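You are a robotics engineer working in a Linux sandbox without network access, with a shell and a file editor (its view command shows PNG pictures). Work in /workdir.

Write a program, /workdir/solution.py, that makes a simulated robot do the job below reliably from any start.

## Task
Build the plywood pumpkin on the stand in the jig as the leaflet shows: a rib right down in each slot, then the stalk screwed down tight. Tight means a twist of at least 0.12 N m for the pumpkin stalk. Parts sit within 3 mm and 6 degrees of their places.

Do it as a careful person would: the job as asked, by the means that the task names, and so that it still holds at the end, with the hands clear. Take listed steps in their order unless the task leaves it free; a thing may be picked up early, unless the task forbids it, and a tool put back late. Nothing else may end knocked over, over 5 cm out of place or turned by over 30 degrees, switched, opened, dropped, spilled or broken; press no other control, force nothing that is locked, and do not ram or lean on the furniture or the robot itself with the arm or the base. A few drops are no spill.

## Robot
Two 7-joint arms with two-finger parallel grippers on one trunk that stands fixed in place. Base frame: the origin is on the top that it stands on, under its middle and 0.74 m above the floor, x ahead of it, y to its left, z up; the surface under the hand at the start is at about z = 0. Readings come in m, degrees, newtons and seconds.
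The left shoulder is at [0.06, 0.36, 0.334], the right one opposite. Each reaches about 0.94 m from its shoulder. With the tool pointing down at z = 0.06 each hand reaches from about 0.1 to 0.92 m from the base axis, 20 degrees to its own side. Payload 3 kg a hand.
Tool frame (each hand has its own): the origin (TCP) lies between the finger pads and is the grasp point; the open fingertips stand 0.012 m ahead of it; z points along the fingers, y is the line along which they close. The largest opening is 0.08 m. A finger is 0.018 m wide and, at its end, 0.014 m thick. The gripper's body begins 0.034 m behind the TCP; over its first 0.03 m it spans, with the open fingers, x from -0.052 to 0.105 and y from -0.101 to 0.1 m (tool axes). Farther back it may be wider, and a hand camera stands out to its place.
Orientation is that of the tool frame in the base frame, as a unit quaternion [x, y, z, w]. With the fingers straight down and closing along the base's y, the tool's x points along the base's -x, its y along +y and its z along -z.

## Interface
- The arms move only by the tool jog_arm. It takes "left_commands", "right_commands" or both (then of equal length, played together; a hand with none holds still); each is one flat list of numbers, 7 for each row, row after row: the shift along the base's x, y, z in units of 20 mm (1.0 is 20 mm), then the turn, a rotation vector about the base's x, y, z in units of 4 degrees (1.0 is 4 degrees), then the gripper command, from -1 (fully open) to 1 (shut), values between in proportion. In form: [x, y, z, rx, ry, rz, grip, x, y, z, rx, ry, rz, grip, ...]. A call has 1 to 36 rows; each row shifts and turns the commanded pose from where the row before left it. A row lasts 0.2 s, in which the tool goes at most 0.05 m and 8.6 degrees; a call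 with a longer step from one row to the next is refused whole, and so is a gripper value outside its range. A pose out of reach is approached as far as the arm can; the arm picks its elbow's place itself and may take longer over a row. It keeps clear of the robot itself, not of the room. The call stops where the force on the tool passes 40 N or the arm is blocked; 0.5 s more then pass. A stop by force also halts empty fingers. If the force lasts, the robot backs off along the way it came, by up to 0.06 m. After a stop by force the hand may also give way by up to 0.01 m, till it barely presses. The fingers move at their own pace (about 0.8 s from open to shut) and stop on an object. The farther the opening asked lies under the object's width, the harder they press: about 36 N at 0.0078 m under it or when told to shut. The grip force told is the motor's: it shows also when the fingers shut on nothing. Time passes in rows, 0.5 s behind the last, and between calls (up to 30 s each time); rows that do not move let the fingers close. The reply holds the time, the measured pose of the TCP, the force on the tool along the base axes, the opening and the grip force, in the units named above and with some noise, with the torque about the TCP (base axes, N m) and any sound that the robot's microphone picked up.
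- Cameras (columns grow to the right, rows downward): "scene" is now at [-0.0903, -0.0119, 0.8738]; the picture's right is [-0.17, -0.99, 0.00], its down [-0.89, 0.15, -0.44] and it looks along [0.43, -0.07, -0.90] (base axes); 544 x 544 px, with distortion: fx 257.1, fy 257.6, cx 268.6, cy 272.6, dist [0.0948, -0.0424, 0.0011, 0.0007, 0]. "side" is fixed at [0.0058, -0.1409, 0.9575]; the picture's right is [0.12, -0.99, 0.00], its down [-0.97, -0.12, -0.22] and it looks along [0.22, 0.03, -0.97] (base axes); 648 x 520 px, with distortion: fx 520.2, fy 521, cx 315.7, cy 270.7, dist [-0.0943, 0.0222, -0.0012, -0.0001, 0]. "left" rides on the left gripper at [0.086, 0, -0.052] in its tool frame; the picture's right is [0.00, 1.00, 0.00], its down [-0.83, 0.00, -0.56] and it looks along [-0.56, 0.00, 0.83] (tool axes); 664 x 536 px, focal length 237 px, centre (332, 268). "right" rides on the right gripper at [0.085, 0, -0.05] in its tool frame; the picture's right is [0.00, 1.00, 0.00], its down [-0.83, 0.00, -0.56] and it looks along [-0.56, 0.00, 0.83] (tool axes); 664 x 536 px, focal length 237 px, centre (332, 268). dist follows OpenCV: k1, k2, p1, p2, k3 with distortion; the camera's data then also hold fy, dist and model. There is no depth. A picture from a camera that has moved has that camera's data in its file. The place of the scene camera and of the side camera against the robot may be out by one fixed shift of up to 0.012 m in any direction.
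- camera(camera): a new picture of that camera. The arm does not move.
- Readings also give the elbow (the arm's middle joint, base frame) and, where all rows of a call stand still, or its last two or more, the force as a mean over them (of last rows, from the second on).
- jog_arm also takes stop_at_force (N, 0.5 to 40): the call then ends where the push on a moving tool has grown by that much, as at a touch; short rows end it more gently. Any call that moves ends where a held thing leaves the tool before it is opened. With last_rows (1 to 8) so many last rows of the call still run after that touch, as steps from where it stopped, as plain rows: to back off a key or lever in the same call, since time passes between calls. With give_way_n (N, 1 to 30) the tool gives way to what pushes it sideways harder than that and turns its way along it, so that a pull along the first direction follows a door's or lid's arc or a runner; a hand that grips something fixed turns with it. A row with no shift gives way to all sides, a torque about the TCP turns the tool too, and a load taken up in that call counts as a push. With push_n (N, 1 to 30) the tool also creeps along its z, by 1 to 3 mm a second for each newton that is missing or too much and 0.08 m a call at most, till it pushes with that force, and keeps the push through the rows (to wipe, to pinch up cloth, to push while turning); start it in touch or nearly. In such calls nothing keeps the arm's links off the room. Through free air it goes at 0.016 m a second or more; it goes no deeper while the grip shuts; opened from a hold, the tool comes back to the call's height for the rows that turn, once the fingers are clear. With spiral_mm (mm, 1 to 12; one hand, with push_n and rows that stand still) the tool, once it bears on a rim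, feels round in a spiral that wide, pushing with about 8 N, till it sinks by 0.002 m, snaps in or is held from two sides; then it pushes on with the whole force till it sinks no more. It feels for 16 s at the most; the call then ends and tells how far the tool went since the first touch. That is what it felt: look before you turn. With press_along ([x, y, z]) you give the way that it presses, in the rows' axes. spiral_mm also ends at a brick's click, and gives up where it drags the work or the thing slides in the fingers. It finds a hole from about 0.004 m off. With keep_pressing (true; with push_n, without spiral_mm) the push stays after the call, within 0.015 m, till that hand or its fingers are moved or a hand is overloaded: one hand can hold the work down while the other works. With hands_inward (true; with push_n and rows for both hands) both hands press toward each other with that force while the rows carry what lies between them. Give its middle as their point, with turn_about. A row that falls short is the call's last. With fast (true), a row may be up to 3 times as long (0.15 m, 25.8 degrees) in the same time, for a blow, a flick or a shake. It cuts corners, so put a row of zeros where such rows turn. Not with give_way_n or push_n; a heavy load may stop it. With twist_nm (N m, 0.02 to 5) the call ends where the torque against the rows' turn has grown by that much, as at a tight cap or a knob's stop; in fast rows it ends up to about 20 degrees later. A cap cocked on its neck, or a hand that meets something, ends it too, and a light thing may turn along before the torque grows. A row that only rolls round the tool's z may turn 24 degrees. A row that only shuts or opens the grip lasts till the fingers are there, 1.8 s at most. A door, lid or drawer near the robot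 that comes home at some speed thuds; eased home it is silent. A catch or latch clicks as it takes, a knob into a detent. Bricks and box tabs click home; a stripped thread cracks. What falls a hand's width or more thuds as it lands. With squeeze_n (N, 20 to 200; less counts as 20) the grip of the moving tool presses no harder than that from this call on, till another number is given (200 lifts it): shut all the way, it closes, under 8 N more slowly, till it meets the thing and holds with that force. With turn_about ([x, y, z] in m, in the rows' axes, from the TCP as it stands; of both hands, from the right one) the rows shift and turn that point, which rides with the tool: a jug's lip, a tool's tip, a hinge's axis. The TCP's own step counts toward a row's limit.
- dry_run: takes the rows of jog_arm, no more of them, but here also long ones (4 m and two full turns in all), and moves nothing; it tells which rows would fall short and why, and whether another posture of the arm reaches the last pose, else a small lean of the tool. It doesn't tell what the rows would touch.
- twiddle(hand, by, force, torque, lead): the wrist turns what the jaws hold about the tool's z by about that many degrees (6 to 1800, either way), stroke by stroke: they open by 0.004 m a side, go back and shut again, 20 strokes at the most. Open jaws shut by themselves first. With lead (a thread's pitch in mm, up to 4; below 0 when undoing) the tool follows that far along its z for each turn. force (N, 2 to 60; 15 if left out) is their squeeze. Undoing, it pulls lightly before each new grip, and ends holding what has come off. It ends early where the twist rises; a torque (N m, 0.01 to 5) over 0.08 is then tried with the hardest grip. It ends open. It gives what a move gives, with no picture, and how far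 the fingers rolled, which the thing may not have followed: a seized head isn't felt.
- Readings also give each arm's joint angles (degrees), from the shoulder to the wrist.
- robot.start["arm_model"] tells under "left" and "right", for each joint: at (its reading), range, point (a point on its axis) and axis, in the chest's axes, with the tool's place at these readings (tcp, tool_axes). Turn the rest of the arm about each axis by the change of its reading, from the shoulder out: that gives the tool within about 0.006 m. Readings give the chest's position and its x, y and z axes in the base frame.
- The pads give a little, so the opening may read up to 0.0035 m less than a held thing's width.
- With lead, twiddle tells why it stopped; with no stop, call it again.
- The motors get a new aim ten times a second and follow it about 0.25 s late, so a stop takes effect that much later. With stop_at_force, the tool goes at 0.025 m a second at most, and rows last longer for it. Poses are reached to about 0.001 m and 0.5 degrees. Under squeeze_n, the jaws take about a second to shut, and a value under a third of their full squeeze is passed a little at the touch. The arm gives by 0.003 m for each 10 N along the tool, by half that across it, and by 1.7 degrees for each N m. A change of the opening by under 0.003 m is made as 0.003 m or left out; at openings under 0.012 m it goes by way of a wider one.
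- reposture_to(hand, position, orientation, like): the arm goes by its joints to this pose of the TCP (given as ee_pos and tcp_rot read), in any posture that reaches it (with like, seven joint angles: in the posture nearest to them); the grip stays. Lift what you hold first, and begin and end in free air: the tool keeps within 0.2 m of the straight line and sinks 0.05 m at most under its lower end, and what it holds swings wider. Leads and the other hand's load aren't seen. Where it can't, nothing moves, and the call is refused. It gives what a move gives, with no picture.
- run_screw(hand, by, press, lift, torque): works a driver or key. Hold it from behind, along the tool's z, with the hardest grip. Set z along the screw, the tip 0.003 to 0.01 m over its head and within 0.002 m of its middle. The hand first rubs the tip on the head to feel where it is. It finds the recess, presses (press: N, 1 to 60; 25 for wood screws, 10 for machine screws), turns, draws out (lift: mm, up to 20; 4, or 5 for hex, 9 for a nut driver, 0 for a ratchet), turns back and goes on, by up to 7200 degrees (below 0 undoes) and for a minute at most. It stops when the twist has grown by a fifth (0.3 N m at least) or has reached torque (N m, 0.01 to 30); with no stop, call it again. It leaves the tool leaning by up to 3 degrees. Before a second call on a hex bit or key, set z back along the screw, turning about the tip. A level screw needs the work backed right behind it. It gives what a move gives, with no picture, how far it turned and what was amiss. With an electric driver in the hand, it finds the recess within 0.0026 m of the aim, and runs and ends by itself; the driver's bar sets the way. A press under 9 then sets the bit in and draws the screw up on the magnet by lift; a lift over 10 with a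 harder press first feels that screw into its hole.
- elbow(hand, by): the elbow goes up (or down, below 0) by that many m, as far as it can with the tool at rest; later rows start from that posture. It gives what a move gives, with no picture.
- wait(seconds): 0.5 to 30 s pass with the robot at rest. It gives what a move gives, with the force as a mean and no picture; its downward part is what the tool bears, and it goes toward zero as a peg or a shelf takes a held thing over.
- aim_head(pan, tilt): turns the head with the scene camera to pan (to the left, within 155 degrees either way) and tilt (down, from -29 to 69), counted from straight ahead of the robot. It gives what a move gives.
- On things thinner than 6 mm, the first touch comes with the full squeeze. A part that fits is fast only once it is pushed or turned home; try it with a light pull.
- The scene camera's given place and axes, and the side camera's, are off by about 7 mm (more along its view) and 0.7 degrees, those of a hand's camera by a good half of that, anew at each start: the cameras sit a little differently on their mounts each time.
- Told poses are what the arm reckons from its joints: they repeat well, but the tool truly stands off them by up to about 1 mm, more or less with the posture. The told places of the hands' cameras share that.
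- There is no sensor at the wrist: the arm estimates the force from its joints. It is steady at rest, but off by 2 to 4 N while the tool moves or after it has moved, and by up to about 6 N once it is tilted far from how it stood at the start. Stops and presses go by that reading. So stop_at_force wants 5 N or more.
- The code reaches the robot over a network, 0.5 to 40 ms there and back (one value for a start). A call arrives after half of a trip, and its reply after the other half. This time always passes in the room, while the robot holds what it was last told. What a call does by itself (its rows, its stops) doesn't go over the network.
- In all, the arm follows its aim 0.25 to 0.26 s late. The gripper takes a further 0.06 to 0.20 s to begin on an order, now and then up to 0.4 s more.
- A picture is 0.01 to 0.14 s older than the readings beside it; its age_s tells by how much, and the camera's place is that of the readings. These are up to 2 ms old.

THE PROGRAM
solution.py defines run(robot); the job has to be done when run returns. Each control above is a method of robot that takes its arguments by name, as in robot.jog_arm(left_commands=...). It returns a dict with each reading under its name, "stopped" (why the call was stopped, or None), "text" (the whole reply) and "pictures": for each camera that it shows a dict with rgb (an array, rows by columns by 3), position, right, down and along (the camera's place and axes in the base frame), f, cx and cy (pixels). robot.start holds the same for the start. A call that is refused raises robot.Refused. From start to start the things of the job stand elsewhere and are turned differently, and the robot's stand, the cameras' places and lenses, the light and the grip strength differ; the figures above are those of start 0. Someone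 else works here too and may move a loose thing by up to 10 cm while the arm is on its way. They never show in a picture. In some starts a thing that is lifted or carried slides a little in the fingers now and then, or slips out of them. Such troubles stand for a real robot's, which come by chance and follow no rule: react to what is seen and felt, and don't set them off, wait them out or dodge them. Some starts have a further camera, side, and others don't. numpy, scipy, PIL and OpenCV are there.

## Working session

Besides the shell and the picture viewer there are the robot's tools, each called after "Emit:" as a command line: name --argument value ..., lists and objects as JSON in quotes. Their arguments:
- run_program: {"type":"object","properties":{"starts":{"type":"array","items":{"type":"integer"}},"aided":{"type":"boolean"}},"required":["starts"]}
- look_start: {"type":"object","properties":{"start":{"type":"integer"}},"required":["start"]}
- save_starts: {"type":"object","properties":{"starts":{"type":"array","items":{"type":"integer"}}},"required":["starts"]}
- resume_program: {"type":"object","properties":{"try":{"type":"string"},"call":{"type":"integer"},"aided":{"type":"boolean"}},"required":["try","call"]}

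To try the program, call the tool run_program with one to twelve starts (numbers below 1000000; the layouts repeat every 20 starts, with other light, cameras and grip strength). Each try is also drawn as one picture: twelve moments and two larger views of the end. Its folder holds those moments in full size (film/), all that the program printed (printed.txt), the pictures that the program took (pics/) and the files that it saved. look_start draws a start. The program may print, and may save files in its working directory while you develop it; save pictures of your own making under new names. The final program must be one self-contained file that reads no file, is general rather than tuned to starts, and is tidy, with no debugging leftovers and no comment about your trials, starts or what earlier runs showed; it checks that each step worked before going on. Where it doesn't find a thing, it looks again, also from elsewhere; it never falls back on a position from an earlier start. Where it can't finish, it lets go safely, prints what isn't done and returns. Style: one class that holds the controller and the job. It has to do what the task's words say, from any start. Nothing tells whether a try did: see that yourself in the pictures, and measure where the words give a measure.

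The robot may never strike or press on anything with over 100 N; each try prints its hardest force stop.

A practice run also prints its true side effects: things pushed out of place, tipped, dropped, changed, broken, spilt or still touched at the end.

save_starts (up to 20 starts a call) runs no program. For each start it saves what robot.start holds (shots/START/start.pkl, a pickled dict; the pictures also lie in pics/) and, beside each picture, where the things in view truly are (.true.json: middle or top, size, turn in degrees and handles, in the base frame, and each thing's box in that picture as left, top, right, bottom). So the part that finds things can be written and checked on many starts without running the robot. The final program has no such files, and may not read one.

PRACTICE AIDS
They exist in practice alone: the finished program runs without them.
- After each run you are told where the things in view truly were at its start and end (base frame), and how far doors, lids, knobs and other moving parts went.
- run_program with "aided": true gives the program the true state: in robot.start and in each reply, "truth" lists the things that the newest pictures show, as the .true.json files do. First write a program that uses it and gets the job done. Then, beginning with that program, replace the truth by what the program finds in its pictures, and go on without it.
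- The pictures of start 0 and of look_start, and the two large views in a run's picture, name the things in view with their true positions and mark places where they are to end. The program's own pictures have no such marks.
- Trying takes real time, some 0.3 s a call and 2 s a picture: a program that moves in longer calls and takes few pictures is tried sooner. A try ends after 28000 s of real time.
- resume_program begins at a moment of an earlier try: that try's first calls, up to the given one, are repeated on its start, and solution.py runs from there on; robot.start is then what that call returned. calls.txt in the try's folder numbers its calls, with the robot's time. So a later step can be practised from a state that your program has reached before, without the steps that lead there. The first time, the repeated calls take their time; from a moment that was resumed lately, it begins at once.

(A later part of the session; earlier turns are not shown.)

```bash
cd /workdir; grep -v '# DEV$' ctl.py | sed -n 400,790p
```

```text
        self.stalk = find_stalk(views, middle, 0.45, self.things())

    def calibrate(self, views, first):
        """Looks at the stand from all sides, far and near, and fits the stand and the camera's mount together."""
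        middle = first.pose[:3, 3] * [1, 1, 0]
        level = pose_of(middle, turn(UP, heading(first.pose[:, 0])))
        self.stand = make_thing(STAND, level, [20, 20, 0.05], [0.05, 0.05, 5])
        views += self.look_round(middle, 0.36, 0.15, 2 + 3 * len(views), [self.arm])
        views += self.look_round(middle, 0.2, 0.025, 4, [self.arm])
        found = [(view, find_stand(view, middle, 0.12)) for view in views]
        found = [(view, stand) for view, stand in found if stand]
        if len(found) < 4:
            return False
        views[:] = [view for view, _ in found]
        self.learn_eye(views)
        for view, stand in found:
            alike = stand.pose if stand.pose[:3, 0] @ level[:3, 0] > 0 else stand.pose @ spin(180)
            view.error = offset(view.told, level @ inverse(alike) @ view.told)
        fit(views, [self.stand], self.racked, reaches=(3, 2, 2), calibrate=True)
        if self.stand.match < 0.6:
            self.arm.mount = np.zeros(6)
        return self.stand.match >= 0.6

    # ---- taking and leaving parts

    def times_tried(self, plan):
        """About how often that arm has already gone for a loose part with such a hold."""
        alike = np.repeat([0.02, 35 * DEG], 3)
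        return sum(np.exp(-np.sum((offset(old.hold.pose, plan.hold.pose) / alike) ** 2))
                   for old in self.tried if old.arm is plan.arm)

    def go_for(self, plans):
        """Takes the hand over the part by the cheapest plan that works, and gives that plan. None if none does."""
        plans = [plan for plan in plans if plan.cost < np.inf]
        for plan in sorted(plans, key=lambda plan: plan.cost + 10 * self.times_tried(plan))[:80]:
            self.use(plan.arm)
            self.arm.opening = plan.hold.opening
            pick = plan.pose @ plan.hold.pose
            if self.travel(backed(pick, APPROACH), pick):
                return plan
        return None

    def grip(self, pose, hold, rim):
        """Feels its way on to a part and shuts the fingers. Tells whether the part is in them."""
        pick = pose @ hold.pose
        self.jaws(hold.opening)
        self.feel(backed(pick, 0.03), backed(pick, 0.005), force=9)
        if self.is_at(backed(pick, 0.005)):
            self.feel(backed(pick, -hold.touch), force=6, step=0.002)
            if self.state['stopped']:
                self.move(raised(self.tool(), 0.001))
        if self.is_at(pick):
            self.jaws(0)
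            if hold.widths[0] < self.reading('gripper_width') < hold.widths[1]:
                self.arm.held, self.arm.rim, self.arm.gape = inverse(self.tool()) @ pose, rim, hold.opening
                self.last_place = apply(pose, rim.mean(0))
                return True
            self.jaws(hold.opening)
        self.feel(backed(pick, APPROACH), force=12)
        return False

    def lift_out(self):
        """Lifts a gripped part, having drawn it aside if something hangs over it. Tells whether it came free."""
        start, things = self.tool(), self.things()
        points = apply(start, np.vstack([hand_points(NARROW)[::3], self.load_points()]))

        def cost(aside):
            steps = np.vstack([np.linspace(0, aside, 6)[2:], aside + np.arange(0.006, 0.13, 0.006)[:, None] * UP])
            lacking = (steps[:, 2] / 8).clip(0, 0.005) - clearance(points + steps[:, None], things, 0.005)
            return lacking.clip(0).sum() + np.linalg.norm(aside[:2]) / 4

        aside = min(np.vstack([0.008 * UP, *(ring(radius, 8, 12) for radius in (12, 25, 40))]), key=cost)
        return self.feel(shifted(start, aside), shifted(start, aside + 0.035 * UP), force=12)

    def let_go(self, opening):
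        self.jaws(opening)
        self.move(backed(self.tool(), APPROACH), step=0.02)

    def drag_plans(self, part, rim, core):
        """Ways to press shut fingers on a part, over a point of its core, and draw it to where there is more room."""
        space, around, rim, plans = self.space(), self.space(but=part), apply(part.pose, rim), []
        tops = apply(part.pose, core)[:, None] + np.arange(0, 0.05, MM)[:, None] * UP
        tops = tops[np.arange(len(tops)), (clearance(tops[:, :, None], [part]) > 0.002).argmax(1)]
        drags = [turn(UP, yaw) @ [length, 0, 0] for yaw, length in product(range(0, 360, 15), (0.025, 0.05, 0.08))]
        drags = [drag for drag in drags if self.gap(np.vstack([rim + share * drag + 0.007 * UP for share
                                                               in np.linspace(0, 1, 12)]), around) > -0.003]
        if not drags:
            return plans
        clouds = np.array(drags)[:, None] + rim.mean(0) * [1, 1, 0] + HAND_ROOM
        free = (clouds[..., 2] > height_at(around.heights, clouds)) & (clearance(clouds[:, :, None], around.things) > 0)
        starts = [(pose_of(top), press) for top, press in product(tops, PRESSES)]
        tools = np.array([pose @ press.pose for pose, press in starts])
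        choices = np.argsort(-free.mean(1))[:8]
        for arm in self.arms:
            entering = self.costs(arm, tools, hand_points(0), space, APPROACH) + [press.cost for _, press in starts]
            for index in np.argsort(entering)[:min(40, np.isfinite(entering).sum())]:
                swept = [shifted(tools[index], part * drags[choice] / 3) for choice in choices for part in (1, 2, 3)]
                costs = self.costs(arm, swept, hand_points(0), around).reshape(-1, 3).max(1) - 100 * free[choices].mean(1)
                plans.append(Record(cost=entering[index] + costs.min(), arm=arm, drag=drags[choices[costs.argmin()]],
                                    pose=starts[index][0], hold=starts[index][1]))
        return plans

    def drag(self, part, rim, core):
        """Draws a part that can't be gripped into the open with the fingertips. Tells whether a way was found."""
        plan = self.go_for(self.drag_plans(part, rim, core))
        if plan:
            self.tried.append(plan)
            self.last_place, start = apply(part.pose, rim.mean(0)) + plan.drag / 2, plan.pose @ plan.hold.pose
            self.jaws(0)
            if self.feel(backed(start, 0.004), force=9):
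                self.feel(start, raised(start, -0.008), force=6, step=0.002)
            if np.linalg.norm((self.tool() - start)[:3, 3]) < 0.01:
                pressing = dict(push_n=7, press_along=[0, 0, -1]) if self.state['stopped'] else {}
                self.move(shifted(self.tool(), plan.drag), step=0.005, stop_at_force=15 if pressing else 9, **pressing)
            self.feel(raised(self.tool(), 0.006), backed(raised(self.tool(), 0.006), APPROACH), force=12)
        return plan is not None

    def free_spots(self):
        """Bare places on the table where a hand can work at ease, the best first; those used before rank lower."""
        spots, space = table_grid([0.28, 0], 0.3, 0, 0.03).reshape(-1, 3), self.space()
        spots = spots[cKDTree(np.array(self.columns) * [1, 1, 0]).query(spots)[0] > 0.195]
        room = np.cumprod([[self.gap(spot + ring(radius, 2, 24), space) > 0 for spot in spots]
                           for radius in (10, 25, 35, 50, 65, 80, 100)], 0).sum(0)
        merit = room - np.abs(spots[:, 0] - 0.25) / 0.16
        for used in self.spots_used:
            merit -= 3 * (np.linalg.norm((spots - used)[:, :2], axis=1) < 0.05)
        best = np.argsort(-merit)[:40]
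        poses = [hand_pose(spot + 0.02 * UP, yaw) for spot in spots[best] for yaw in range(0, 360, 30)]
        ease = [self.costs(arm, poses, hand_points(WIDE), space).reshape(len(best), -1) < 4 for arm in self.arms]
        return spots[best[np.argsort(-merit[best] - 7 * np.mean(ease, 2).max(0))[:8]]]

    def put_down(self, axis):
        """Sets the held part on a bare place, with the axis (in the part's axes) as near to upright as can be."""
        points, load, puts = hand_points(max(WIDE, self.arm.gape)), self.load_points(), []
        for spot, yaw, most in product(self.free_spots(), range(0, 360, 30), (50, 40, 30, 20)):
            plumb = hand_pose(0, yaw)[:3, :3]
            swing = Rotation.align_vectors([UP], [plumb @ self.arm.held[:3, :3] @ axis])[0].as_rotvec()
            angle = np.linalg.norm(swing) / DEG + 1e-9
            rotation = Rotation.from_rotvec(swing * min(1, most / angle)).as_matrix() @ plumb
            lowest = (np.vstack([load, points]) @ rotation[2]).min()
            put = pose_of(spot - [*(rotation @ load.mean(0))[:2], lowest], rotation)
            puts.append((max(0, angle - most) / 3 + len(puts) / 200, put))
        costs = self.costs(self.arm, [put for _, put in puts], points, self.space(), APPROACH) + [c for c, _ in puts]
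        for index in np.argsort(costs)[:min(12, np.isfinite(costs).sum())]:
            put = puts[index][1]
            if not self.holding() or self.travel(raised(put, 0.015), put):
                break
        self.lower_and_let_go()
        self.spots_used.append(self.last_place)

    def lower_and_let_go(self):
        """Lowers the held part straight down till it or the hand touches, and leaves it there."""
        if self.holding():
            self.feel(raised(self.tool(), -apply(self.tool(), hand_points(WIDE))[:, 2].min()), force=5, step=0.003)
        self.last_place = apply(self.tool(), self.load_points().mean(0))
        self.let_go(max(WIDE, self.arm.gape))

    # ---- finding ribs

    def check_rib(self, slot, views):
        """Whether the views show a rib right down in the slot."""
        self.seated.pop(slot, None)
        rib = make_thing(SLOTTED_RIB, self.slot_pose(slot), [0.5, 0.7, 4], [0.6, 0.4, 0.6], TENON)
        fit(views, [rib], self.things())
        error = apply(inverse(self.slot_pose(slot)) @ rib.pose, RIB_MIDDLE) - RIB_MIDDLE
        if rib.match > 0.6 and np.linalg.norm(error) < 0.0025 and error[2] < 0.0015:
            self.seated[slot] = rib
        return slot in self.seated

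    def search_rib(self):
        """Looks for a rib that is unaccounted for: round where one was last, then round the stand and both sides."""
        middle = self.stand.pose[:3, 3]
        for place in (self.last_place, middle, middle + [-0.1, 0.3, 0], middle + [0, -0.28, 0]):
            views = self.look_round(place, 0.33, 0.13, 4)
            if any([self.check_rib(slot, views) for slot in self.empty_slots()]):
                return
            slots = [pose for pose in map(self.slot_pose, self.empty_slots())
                     if clearance(apply(pose, RIB_RIM), self.loose) > 0]
            cocked = slots and fit_rib(views, slots, self.things(), 3, 4)
            if match_of(cocked) > 0.7:
                self.loose.append(cocked)
                return
            self.follow_leaflet(views)
            printed = footprints([self.leaflet] if self.leaflet else [])
            heights = np.maximum(self.space().heights, self.heights * printed)
            for spot in orange_spots(views, place, 0.4, self.things(), heights) if len(views) > 1 else ():
                rough = find_loose_rib(views, spot, self.things())
                spot = apply(rough.pose, RIB_CENTRE) if rough else spot
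                near = self.look_round(spot, 0.21, 0.06, 3)
                near += views[:max(0, 3 - len(near))]
                rib = (rough and fit_rib(near, [rough.pose], self.things(), 3, 3)) or find_loose_rib(near, spot, self.things())
                if rib:
                    self.loose.append(rib)
                    return

    # ---- taking ribs

    def rack_plans(self):
        """Ways to take a racked rib to the next slot: short, with little turning, and easy on the arm."""
        space, plans = self.space(), []
        for arm in self.arms:
            into = self.slot_costs(arm, TOP_HOLDS)
            for rib in self.racked:
                picking = self.hold_costs(arm, rib.pose, TOP_HOLDS, space)
                for (rank, slot), (index, hold) in product(enumerate(into), enumerate(TOP_HOLDS)):
                    carry = (self.slot_pose(slot) - rib.pose) @ hold.pose
                    crowding = sum(1 - clearance(apply(self.slot_pose(slot), RIB_RIM), [stray], 0.15) / 0.15
                                   for stray in self.loose)
                    cost = (picking[index] + into[slot][index] + hold.cost + np.linalg.norm(carry[:3, 3]) / 0.01
                            + np.linalg.norm(carry[:3, :3]) * 2 + 12 * rank + 150 * crowding + (arm is not self.arm))
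                    plans.append(Record(cost=cost, arm=arm, part=rib, pose=rib.pose, hold=hold, slot=slot))
        return plans

    def loose_plans(self, rib):
        """Ways to pick up a stray rib: best to go straight into a slot, else to pass to the other hand, else any."""
        space, plans = self.space(), []
        for arm in self.arms:
            into = np.min([[np.inf] * len(TOP_HOLDS), *self.slot_costs(arm, TOP_HOLDS, rib).values()], 0)
            onward = np.r_[into, np.full(len(OTHER_HOLDS), np.inf)]
            for hold, cost, after in zip(TOP_HOLDS + OTHER_HOLDS,
                                         self.hold_costs(arm, rib.pose, TOP_HOLDS + OTHER_HOLDS, space), onward):
                if cost < np.inf:
                    after = min(after, 10 if any(takers(hold.pose, hold.opening)) else 25)
                    plans.append(Record(cost=cost + hold.cost + after + (arm is not self.arm), arm=arm, part=rib,
                                        pose=rib.pose, hold=hold, slot=None))
        return plans

    def see_racked_rib(self, view, pose, shift_mm):
        rib = make_thing(SLOTTED_RIB, pose, [shift_mm, shift_mm, 0.4], [0.6, 0.3, 0.6], TENON)
        fit([view], [rib], self.things())
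        return rib

    def take_racked_rib(self, rib, hold):
        """Grips a rib that stands in a rack and draws it out. A rib that is not as expected is looked for anew."""
        self.racked = [other for other in self.racked if other is not rib]
        self.last_place = apply(rib.pose, RIB_CENTRE)
        rib = self.see_racked_rib(self.look(), rib.pose, 1.5)
        if not (rib.match > 0.55 and self.grip(rib.pose, hold, RIB_RIM)):
            return
        view, start = self.look(), self.arm.aim
        gripped = self.see_racked_rib(view, rib.pose, 1)
        if gripped.match > 0.55:
            rib = gripped
            self.arm.matches.append(rib.match)
        self.arm.held = inverse(view.tool) @ rib.pose
        self.move(raised(start, HOVER), step=0.012)
        if self.holding() and not self.rib_stayed(self.look()):
            self.put_back(rib, start)

    def put_back(self, rib, start):
        """Lets a rib that slid as it was drawn out down into its rack again, so that it can be gripped afresh."""
        self.feel(raised(start, -0.002), force=6, step=0.003)
        view, leans = self.look(), (-4, 0, 4, 8)
        tries = [make_thing(SLOTTED_RIB, rib.pose, [1.5, 0.7, 4], [0.6, 4, 0.6], TENON) for _ in leans]
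        for seen, lean in zip(tries, leans):
            seen.pose = rib.pose @ pose_of(TENON, turn([0, 1, 0], lean)) @ pose_of(-TENON)
            fit([view], [seen], self.things(), reaches=(5, 3, 2, 2))
        seen = max(tries, key=match_of)
        entered = np.linalg.norm(apply(seen.pose, TENON) - apply(rib.pose, TENON)) < 0.005
        if entered and self.tool()[2, 3] > start[2, 3] + 0.002 and self.is_convincing(seen):
            self.let_go(NARROW)
            self.racked.append(rib)
        elif self.holding():
            self.move(raised(start, HOVER), step=0.012)

    def take_loose_rib(self, rib, hold):
        """Grips a stray rib, if it is still as it was seen, and lifts it clear."""
        self.loose = [other for other in self.loose if other is not rib]
        self.last_place = apply(rib.pose, RIB_CENTRE)
        seen = fit_rib([self.look()], [rib.pose], self.things(), 1.5, 1)
        if not (seen and self.grip(seen.pose, hold, RIB_RIM)) or self.right_rib():
            return
        start, on_stand = self.tool(), clearance(apply(seen.pose, RIB_RIM), [self.stand]) < 0.002
        if (not self.lift_out() or on_stand and self.stand_came_along()) and self.holding():
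            self.feel(start, force=6)
            self.let_go(hold.opening)

    def right_rib(self):
        """Straightens a gripped rib that is cocked in a slot, and pushes it down. Tells whether it was left there."""
        for slot in self.empty_slots():
            goal = self.slot_pose(slot)
            place, line = inverse(goal) @ self.tool() @ self.arm.held, goal @ inverse(self.arm.held)
            if np.linalg.norm((apply(place, TENON) - TENON) * [1, 1, 0.5]) < 0.006 and place.diagonal().min() > 0.94:
                self.feel(raised(line, self.rib_gap(goal) + 0.001), force=15, step=0.001)
                self.feel(raised(line, -0.004), force=8, step=0.0015)
                return self.leave_rib_in(slot)
        return False

    def stand_came_along(self):
        """Whether the light stand has been lifted with a rib that was caught in it."""
        view = self.look()
        stand = self.see_stand([view], [Record(shape=RIB, pose=view.tool @ self.arm.held)])
        return stand.seen > 80 and stand.match < 0.35

    def fetch_rib(self):
        """Tries to get a rib into a hand: a stray one if it can be gripped, else a racked one. Gives the slot meant."""
        if len(self.seated) + len(self.racked) + len(self.loose) < len(SLOT_HEADINGS):
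            self.search_rib()
        plan = self.go_for([plan for rib in self.loose for plan in self.loose_plans(rib)])
        if plan:
            self.tried.append(plan)
            self.take_loose_rib(plan.part, plan.hold)
            return None
        if self.loose and self.drag(self.loose[0], RIB_RIM, RIB_CORE):
            del self.loose[0]
            return None
        plan = self.go_for(self.rack_plans())
        if plan:
            self.take_racked_rib(plan.part, plan.hold)
            return plan.slot
        if self.empty_slots():
            raise RuntimeError('a rib cannot be gripped where it lies' if self.loose + self.racked else 'a rib was not found')
        return None

    # ---- ribs in the hand

    def rib_stayed(self, view):
        """Whether the rib sits between the finger pads as it did; small shifts are taken into account."""
        expected, pivot = view.tool @ self.arm.held, inverse(self.arm.held)[:3, 3]
        firm = make_thing(RIB, expected, [0.15, 0.5, 0.15], [0.5, 0.06, 0.5], pivot)
        loose = make_thing(RIB, expected, [1.5, 0.5, 1.5], [0.5, 1, 0.5], pivot)
        fit([view], [firm], self.things(), reaches=(3, 2, 2))
        fit([view], [loose], self.things(), reaches=(5, 3, 2, 2))
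        for rib in (firm, loose):
            if self.is_convincing(rib):
                self.arm.held = inverse(view.tool) @ rib.pose
                return True
        return False

    def held_by_top(self):
        """Whether the rib is held in a way that may do to put it into a slot."""
        hold = inverse(self.arm.held)
        return abs(hold[1, 1]) > 0.9 and lean_of(hold) < 35 and hold[2, 3] > 0.09

    def is_convincing(self, rib):
        """Whether a held rib's fit is about as good as this camera gives for a rib whose place is known."""
        merit = rib.match / np.median(self.arm.matches or 0.82) + 0.3 * ends_met(rib)
        return merit > (1.04 if self.held_by_top() else 0.85)

    def see_held_rib(self):
        """Looks anew at how the rib sits in the fingers. Tells whether it is there, in a known way."""
        if not self.holding():
            return False
        view, held = self.look(), self.arm.held
        if abs(held[1, 1]) > 0.7:
            self.arm.held = flat_in_fingers(held)
            return self.rib_stayed(view) or self.show_rib()
        tips = pose_of([0, 0, 0.009])
        guesses = [view.tool @ tips @ pose_of(rotation=turn([0, 1, 0], droop) @ turn(UP, twist)) @ inverse(tips) @ held
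                   for droop, twist in product(range(-40, 41, 8), range(-24, 25, 6))]
        rib = fit_rib([view], guesses, self.things(), 3, 5, reaches=(12, 9, 6, 4, 3, 2, 2))
        if rib:
            self.arm.held = inverse(view.tool) @ rib.pose
        return rib is not None

    def show_rib(self):
        """Holds a rib that has slid up to the other hand's camera. Tells whether that found how it sits."""
        holder, before = self.arm, self.arm.held
        holder.rim = apply(inverse(before), SLID_RIM)
        for plan in self.meeting_plans([(0, Record(pose=inverse(before) @ pose)) for pose in VIEWPOINTS])[:4]:
            if not (self.holding() and self.travel(plan.pose @ inverse(before))):
                continue
            own, self.arm = self.look(), self.other_arm()
            views = self.look_from([plan.pose @ plan.hold.pose])
            self.use(holder)
            others = [*self.things(), own.hand]
            rib = views and self.holding() and find_held_rib(views[0], own.tool, own.tool @ before, others)
            if rib:
                rib = make_thing(RIB, own.tool @ flat_in_fingers(inverse(own.tool) @ rib.pose), [1.5, 1, 1.5], [1, 0.5, 1])
                fit([own], [rib], self.things(), reaches=(8, 5, 3, 2))
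                holder.held, holder.rim = inverse(own.tool) @ (rib.pose if rib.match > 0.65 else rib.expected), RIB_RIM
                return True
        return False

    def slot_for_held_rib(self, wanted, missed):
        """The wanted slot, or else the easiest, that the rib can go into as it is held now. None if there is none."""
        if not self.held_by_top():
            return None
        hold = Record(pose=inverse(self.arm.held), opening=NARROW)
        costs = {slot: cost[0] - 10 * (slot == wanted) + 6 * missed.count(slot)
                 for slot, cost in self.slot_costs(self.arm, [hold]).items()}
        return min((slot for slot in costs if costs[slot] < np.inf), key=costs.get, default=None)

    def meeting_plans(self, holds):
        """Poses of the held rib at which the other hand can get to one of the holds, given with their costs."""
        giver, taker, space, own, plans = self.arm, self.other_arm(), self.space(), inverse(self.arm.held), []
        for onward, hold in sorted(holds, key=lambda pair: pair[0])[:4]:
            level = meeting(*(own, hold.pose)[::int(giver.side)])
            ribs = np.array([pose_of([x, y, z], turn(UP, yaw) @ turn([0, 1, 0], tilt) @ level) @ pose_of(-RIB_CENTRE)
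                             for x, y, z, yaw, tilt in product((0.24, 0.32, 0.4), (-0.06, 0.04, 0.14), (0.17, 0.26),
                                                               (-35, 0, 35), (0, 30))])
```

```bash
cd /workdir; grep -v '# DEV$' ctl.py | sed -n 790,1200p
```

```text
                                                               (-35, 0, 35), (0, 30))])
            costs = (self.costs(giver, ribs @ own, np.vstack([hand_points(WIDE), self.load_points()]), space, 0.12)
                     + self.costs(taker, ribs @ hold.pose, hand_points(NARROW), space, 0.12))
            plans += [Record(cost=cost + onward + 30 * apply(rib, RIB_CENTRE)[2], pose=rib, hold=hold)
                      for cost, rib in zip(costs, ribs) if cost + onward < np.inf]
        return sorted(plans, key=lambda plan: plan.cost)

    def hand_over(self):
        """Passes the held rib to the other hand, which takes it by its top. Tells whether a way was found."""
        giver, taker, opening = self.arm, self.other_arm(), self.arm.gape
        holds = list(takers(inverse(giver.held), opening))
        into = np.min([[np.inf] * len(holds), *self.slot_costs(taker, holds).values()], 0) if holds else []
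        for plan in self.meeting_plans([(cost + hold.cost, hold) for cost, hold in zip(into, holds)])[:6]:
            offer = plan.pose @ inverse(giver.held)
            if not (self.travel(offer) and self.in_reach([backed(offer, 0.12)])) and self.holding():
                continue
            if not (self.see_held_rib() and self.is_at(offer)
                    and any(hold is plan.hold for hold in takers(inverse(giver.held), opening, 0.004))):
                return True
            rib = self.tool() @ giver.held
            self.arm, taker.opening, take = taker, NARROW, rib @ plan.hold.pose
            taken = (self.travel(backed(take, 0.13), take) and self.move(backed(take, APPROACH), step=0.015)
                     and self.grip(rib, plan.hold, RIB_RIM))
            if taken:
                self.arm = giver
                self.jaws(opening)
            self.move(backed(self.tool(), 0.12 if taken else 0.07), step=0.015)
            self.use(self.other_arm())
            if taken or not self.holding():
                return True
        return False

    def carry_rib(self, goal):
        """Takes the held rib to over the goal: low if it is low and there is a free way, else over everything."""
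        hold, space, load = inverse(self.arm.held), self.space(), self.load_points()
        hover = raised(goal, HOVER)
        low = apply(self.tool(), load)[:, 2].min() < 0.09 and lean_of(self.tool()) < 30
        for goals in ([hover @ hold], [hover @ pose_of([0.09, 0, 0]) @ hold, hover @ hold]) if low else ():
            poses = np.array(self.path(goals, 0.008, 4))
            if (self.gap(np.vstack(apply_each(poses[2:-2] if len(poses) > 4 else poses, load)), space) > 0.004
                    and self.gap(np.vstack(apply_each(poses[::4], hand_points(NARROW))), space) > TOUCHING
                    and self.in_reach(goals + [goal @ hold])):
                return self.move(*goals, step=0.025, step_degrees=6) and self.holding()
        if not self.travel(self.lifted(hover @ OUTBOARD @ hold, 0.135), hover @ OUTBOARD @ hold, goal @ hold):
            return False
        return (self.holding() and self.rib_stayed(self.look())
                and self.feel(hover @ OUTBOARD @ hold, hover @ hold, force=8) and self.holding())

    def rib_gap(self, goal):
        return apply(inverse(goal) @ self.tool() @ self.arm.held, TENON)[2] - TENON[2]

    def push_rib_down(self, goal, asides):
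        """Lowers the rib into its slot. Where it lands on a rim, lifts it and tries again, a hair aside."""
        for tenon, tongue, sideways in asides:
            tilt = turn([0, 1, 0], (tongue - tenon) * MM / (TONGUE - TENON)[2] / DEG)
            line = goal @ pose_of(TENON + [tenon * MM, sideways * MM, 0], tilt) @ pose_of(-TENON) @ inverse(self.arm.held)
            if self.feel(raised(line, 0.017), force=8, step=0.003):
                self.feel(raised(line, -0.004), force=6, step=0.0015)
            for entered, force in ((LEAD_IN, 13), (0.008, 22)):
                if 0.0015 < self.rib_gap(goal) < entered and self.holding():
                    self.feel(raised(self.tool(), -force / 3000 - self.rib_gap(goal)), force=force, step=0.001)
            if not (0.008 < self.rib_gap(goal) < 0.015 and self.holding()):
                return

    def leave_rib_in(self, slot):
        """Lets go of the rib unless it still stands on the slot's rim, and looks how it sits. Tells whether it did."""
        goal = self.slot_pose(slot)
        if self.rib_gap(goal) > 0.008 and self.holding():
            return False
        self.let_go(self.arm.gape)
        view = self.look()
        self.follow_stand([view], [Record(shape=RIB, pose=goal)])
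        self.check_rib(slot, [view])
        return True

    def draw_rib_back(self, slot):
        """Takes a rib that is held over its slot outward and up, past the hub."""
        outward = shifted(self.tool(), self.slot_pose(slot)[:3, :3] @ OUTBOARD[:3, 3])
        self.feel(outward, self.lifted(outward, 0.14), force=8)

    def insert_rib(self, slot):
        """Lines the held rib up over the slot, pushes it down and lets go. Backs off if it has shifted or won't go."""
        if not self.carry_rib(self.slot_pose(slot)):
            return
        stand_seen = True
        for asides in PECKS:
            view = self.look()
            stand_seen = self.follow_stand([view], [Record(shape=RIB, pose=view.tool @ self.arm.held)])
            if not (stand_seen and self.rib_stayed(view)):
                break
            goal = self.slot_pose(slot)
            self.last_place = apply(goal, RIB_CENTRE)
            self.push_rib_down(goal, asides)
            if self.leave_rib_in(slot):
                return
            self.move(raised(self.tool(), HOVER - self.rib_gap(goal)), step=0.008)
        self.draw_rib_back(slot)
        if not (stand_seen or self.follow_stand(self.look_round(self.stand.pose[:3, 3], 0.33, 0.13, 3, [self.arm]))):
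            raise RuntimeError('the stand has left its place')

    def deliver_rib(self, wanted):
        """Gets the held rib into a slot, by way of the other hand if need be; failing that, lays it down."""
        missed = []
        for _ in range(7):
            if not self.see_held_rib():
                break
            slot = self.slot_for_held_rib(wanted, missed) if len(missed) < 3 else None
            missed = [] if slot is None else missed + [slot]
            if slot is not None:
                self.insert_rib(slot)
            elif not self.hand_over():
                break
        self.lay_rib_down()

    def lay_rib_down(self):
        """Lays a rib that is still in the fingers on a bare place; of one that has left them, notes where."""
        if self.holding():
            face = np.array([0, 1, 0])
            self.put_down(face if self.arm.held[2, 1] < 0 else -face)
        elif self.arm.held is not None:
            self.last_place = apply(self.tool() @ self.arm.held, RIB_CENTRE)
            self.let_go(NARROW)

    def ribs_are_down(self):
        """Checks all the slots once more from several sides."""
        views = self.look_round(self.stand.pose[:3, 3], 0.22, 0.06, 3)
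        self.follow_stand(views)
        return all([self.check_rib(int(slot), views) for slot in SLOT_HEADINGS])

    def set_ribs(self):
        for _ in range(24):
            if not self.empty_slots() and self.ribs_are_down():
                return
            self.deliver_rib(self.fetch_rib())
        raise RuntimeError('the ribs would not go into their slots')

    # ---- the stalk

    def search_stalk(self):
        """Looks for the stalk round where it was last, then round the stand and to both sides; closely if in doubt."""
        middle, self.stalk, found = self.stand.pose[:3, 3], None, []
        for place in (self.last_place, middle * [0.5, 1, 1], middle, middle + [-0.1, 0.3, 0], middle + [0, -0.28, 0]):
            views = self.look_round(place, 0.28, 0.08, 3)
            found.append(find_stalk(views, place, 0.35, self.things()) if views else None)
            if 0 < match_of(found[-1]) < 0.8:
                spot = found[-1].pose[:3, 3]
                near = self.look_round(spot, 0.17 + spot[2] / 2, 0.05, 3)
                found.append(find_stalk((near + views)[:3], spot, 0.06, self.things()))
            if max(map(match_of, found)) > 0.62:
                break
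        self.stalk = max(found, key=match_of)
        if not self.stalk:
            raise RuntimeError('the stalk was not found')

    def stalk_plans(self):
        """Ways to grip the stalk: along its axis if there is room for the hand, else as nearly so as can be."""
        pose, space = self.stalk.pose, self.space()
        pose = pose @ spin(heading(pose[2]))
        return [Record(cost=cost + hold.cost + (arm is not self.arms[0]) * 3, arm=arm, pose=pose, hold=hold)
                for arm in self.arms
                for hold, cost in zip(STALK_HOLDS, self.hold_costs(arm, pose, STALK_HOLDS, space))]

    def make_room(self):
        """Lays aside a rib that keeps the hand from a fallen stalk. Tells whether there was a way to do so."""
        stalk, space = apply(self.stalk.pose, STALK_RIM), self.space()
        plan = self.go_for([Record(cost=cost + hold.cost, arm=arm, pose=rib.pose, hold=hold, slot=slot)
                            for (slot, rib), arm in product(self.seated.items(), self.arms)
                            if clearance(stalk, [rib]) < 0.015
                            for hold, cost in zip(TOP_HOLDS, self.hold_costs(arm, rib.pose, TOP_HOLDS, space))])
        if plan and self.grip(plan.pose, plan.hold, RIB_RIM):
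            del self.seated[plan.slot]
            if self.feel(raised(self.tool(), HOVER), force=12):
                self.draw_rib_back(plan.slot)
                self.lay_rib_down()
            else:
                self.let_go(NARROW)
            self.search_rib()
            self.last_place = self.stalk.pose[:3, 3]
        return plan is not None

    def take_stalk(self, plan):
        """Grips the stalk, if it is still as it was seen. Tells whether it is in the fingers."""
        before, self.stalk, self.last_place = self.stalk.pose, None, plan.pose[:3, 3]
        standing = before[2, 2] > 0.99
        seen = fit_stalk([self.look()], before, self.things(), [3, 3, 0.5] if standing else 2, 0.3 if standing else 2)
        return seen and self.grip(shifted(plan.pose, (seen.pose - before)[:3, 3]), plan.hold, STALK_RIM)

    def see_held_stalk(self):
        """Looks at the stalk in the fingers and notes how it sits there. Gives the view, or None if it is gone."""
        if not self.holding():
            return None
        view = self.look()
        expected = view.tool @ self.arm.held
        stalk = fit_stalk([view], expected, [], 1.5, 1.5, reaches=(4, 3, 2))
        if match_of(stalk) < 0.65:
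            guess = climb(stalk_score([view]), [expected], inverse(self.arm.held)[:3, 3], 4, [6, 6, 0])[0]
            stalk = max(stalk, fit_stalk([view], guess, [], 4, 6), key=match_of)
        if stalk:
            self.arm.held = inverse(view.tool) @ stalk.pose
        return view

    def stalk_in_line(self):
        """Whether the stalk lies along the fingers, so that a roll of the wrist turns it about its own axis."""
        return self.holding() and lean_of(self.arm.held) < 6 and np.linalg.norm(self.arm.held[:2, 3]) < 0.004

    def stalk_hand(self, height, yaw):
        """The hand's pose that holds the stalk upright over the stud, with its foot at that height."""
        plumb = hand_pose(0, yaw)[:3, :3]
        rotation = Rotation.align_vectors([UP], [plumb @ self.arm.held[:3, 2]])[0].as_matrix() @ plumb
        return pose_of(apply(self.stand.pose, height * UP) - rotation @ self.arm.held[:3, 3], rotation)

    def stalk_foot(self):
        """The held stalk's foot in the stand's axes."""
        return (inverse(self.stand.pose) @ self.tool() @ self.arm.held)[:3, 3]

    def centre_stalk(self, yaw):
        """Lowers the stalk to just over the stud, correcting by eye. Tells whether it is centred there."""
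        for height in (0.137, 0.131, 0.131, 0.131, None):
            view = self.see_held_stalk()
            if not self.stalk_in_line():
                return False
            self.follow_stand([view], [Record(shape=STALK, pose=view.tool @ self.arm.held)])
            foot = self.stalk_foot()
            if height is None or (foot[2] < 0.133 and np.linalg.norm(foot[:2]) < 0.4 * MM):
                return np.linalg.norm(foot[:2]) < 1 * MM
            self.move(self.stalk_hand(height, yaw), step=0.008, step_degrees=3)
        return False

    def start_stalk(self):
        """Sets the held stalk on the stud and starts its thread. Tells whether it took."""
        yaw = heading(self.stand.pose[:3, 3] - self.arm.shoulder) - 45 * self.arm.side + 50
        for _ in range(4):
            turning = [self.stalk_hand(0.125, yaw - angle) for angle in (0, 60, 120)]
            if not (self.travel(self.stalk_hand(0.15, yaw), *turning) and self.centre_stalk(yaw)):
                if self.stalk_in_line():
                    continue
                return False
            self.feel(self.stalk_hand(0.119, yaw), force=5, step=0.0015)
            for _ in range(2):
                foot = self.tool()[:3, :3] @ self.arm.held[:3, 3]
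                self.call('jog_arm', push_n=5, turn_about=foot.tolist(),
                          **self.commands([spin(-angle) for angle in range(0, 61, 12)]))
            if not self.see_held_stalk():
                return False
            if self.stalk_foot()[2] < 0.125 or not self.feel(raised(self.tool(), 0.008), force=6, step=0.002):
                return True
        return False

    def stalk_on_stud(self):
        """The stalk as it is seen on the stud from above. None if it is not there."""
        view = self.look()
        stalk = max((fit_stalk([view], raised(self.stand.pose, (HUB_TOP + up) * MM), self.things(), [1, 1, 3], 0.5)
                     for up in (0, 6)), key=match_of)
        return stalk

    def torque(self):
        """The torque about the upright, with the hand at rest."""
        self.call('wait', self.arm.aim, seconds=0.5)
        return self.reading('torque')[2]

    def tighten_stalk(self):
        """Turns the stalk on, bit by bit, in the hardest grip. Gives the twist that goes as the fingers open."""
        self.jaws(0)
        slack = loaded = self.torque()
        for _ in range(20):
            self.move(self.arm.aim @ spin(0.5))
            loaded = self.torque()
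            if loaded - slack > AIMED_NM:
                break
        self.jaws(WIDE)
        return loaded - self.torque()

    def screw_stalk(self):
        """Turns the stalk down and tight. Gives the twist reached, or 0 if the stalk is not then seen on the hub."""
        for _ in range(6):
            stopped = self.call('twiddle', hand=self.arm.name, by=1800, force=15, torque=ENOUGH_NM, lead=1.0)
            if stopped:
                break
        twist = self.tighten_stalk() if 'twist' in (stopped or '') else 0.0
        self.last_place = self.stand.pose[:3, 3]
        self.let_go(WIDE)
        self.stalk = self.stalk_on_stud()
        down = self.stalk and (inverse(self.stand.pose) @ self.stalk.pose)[2, 3] < (HUB_TOP + 1.5) * MM
        return twist if down else 0.0

    def bring_stalk(self, ribs_in_doubt):
        """Takes the gripped stalk to the stud, unless it is on it. Tells whether it is ready to be screwed down."""
        foot = self.stalk_foot()
        if self.stalk_in_line() and np.linalg.norm(foot[:2]) < 2.5 * MM and foot[2] < 0.125:
            return True
        self.lift_out()
        return bool(self.see_held_stalk()) and self.stalk_in_line() and not ribs_in_doubt and self.start_stalk()

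    def set_stalk(self):
        """A stalk that has fallen or lies close to the ribs is first set aside, and the ribs are checked again."""
        if self.stalk:
            self.last_place = self.stalk.pose[:3, 3]
        self.use(self.arms[0])
        ribs_in_doubt = False
        for _ in range(12):
            self.search_stalk()
            close = np.linalg.norm((self.stalk.pose - self.stand.pose)[:2, 3]) < 0.13
            if ribs_in_doubt and not close:
                self.set_ribs()
            ribs_in_doubt, plan = close, self.go_for(self.stalk_plans())
            if plan is None:
                if not (self.drag(self.stalk, STALK_RIM, STALK_CORE) or self.make_room()):
                    raise RuntimeError('the stalk cannot be gripped where it lies')
                continue
            self.tried.append(plan)
            if self.take_stalk(plan) and self.bring_stalk(ribs_in_doubt):
                self.twist = self.screw_stalk()
                if self.twist > ENOUGH_NM:
                    return
            elif self.holding():
                self.put_down(UP)
            if self.arm.held is not None:
                self.last_place, ribs_in_doubt = self.tool()[:3, 3], True
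                self.let_go(WIDE)
        raise RuntimeError('the stalk would not go on')

    # ---- all of it

    def leave(self):
        """Sets down whatever a hand still holds, and takes the hands away."""
        for self.arm in (self.arm, self.other_arm()):
            if self.holding():
                self.lower_and_let_go()
            self.rest()

    def run(self):
        try:
            self.survey()
            self.set_ribs()
            self.set_stalk()
            self.ribs_are_down()
        except (RuntimeError, self.robot.Refused) as trouble:
            print('Stopped:', trouble)
        self.leave()
        missing, tight = len(SLOT_HEADINGS) - len(self.seated), self.twist > ENOUGH_NM
        print('Done:' if tight and not missing else 'Not done:',
              f'slots without a rib: {missing};' if missing else 'all ribs are down in their slots;',
              f'the stalk is tight ({self.twist:.2f} N m).' if tight else 'the stalk is not screwed down tight.')


def run(robot):
    PumpkinBuilder(robot).run()
```

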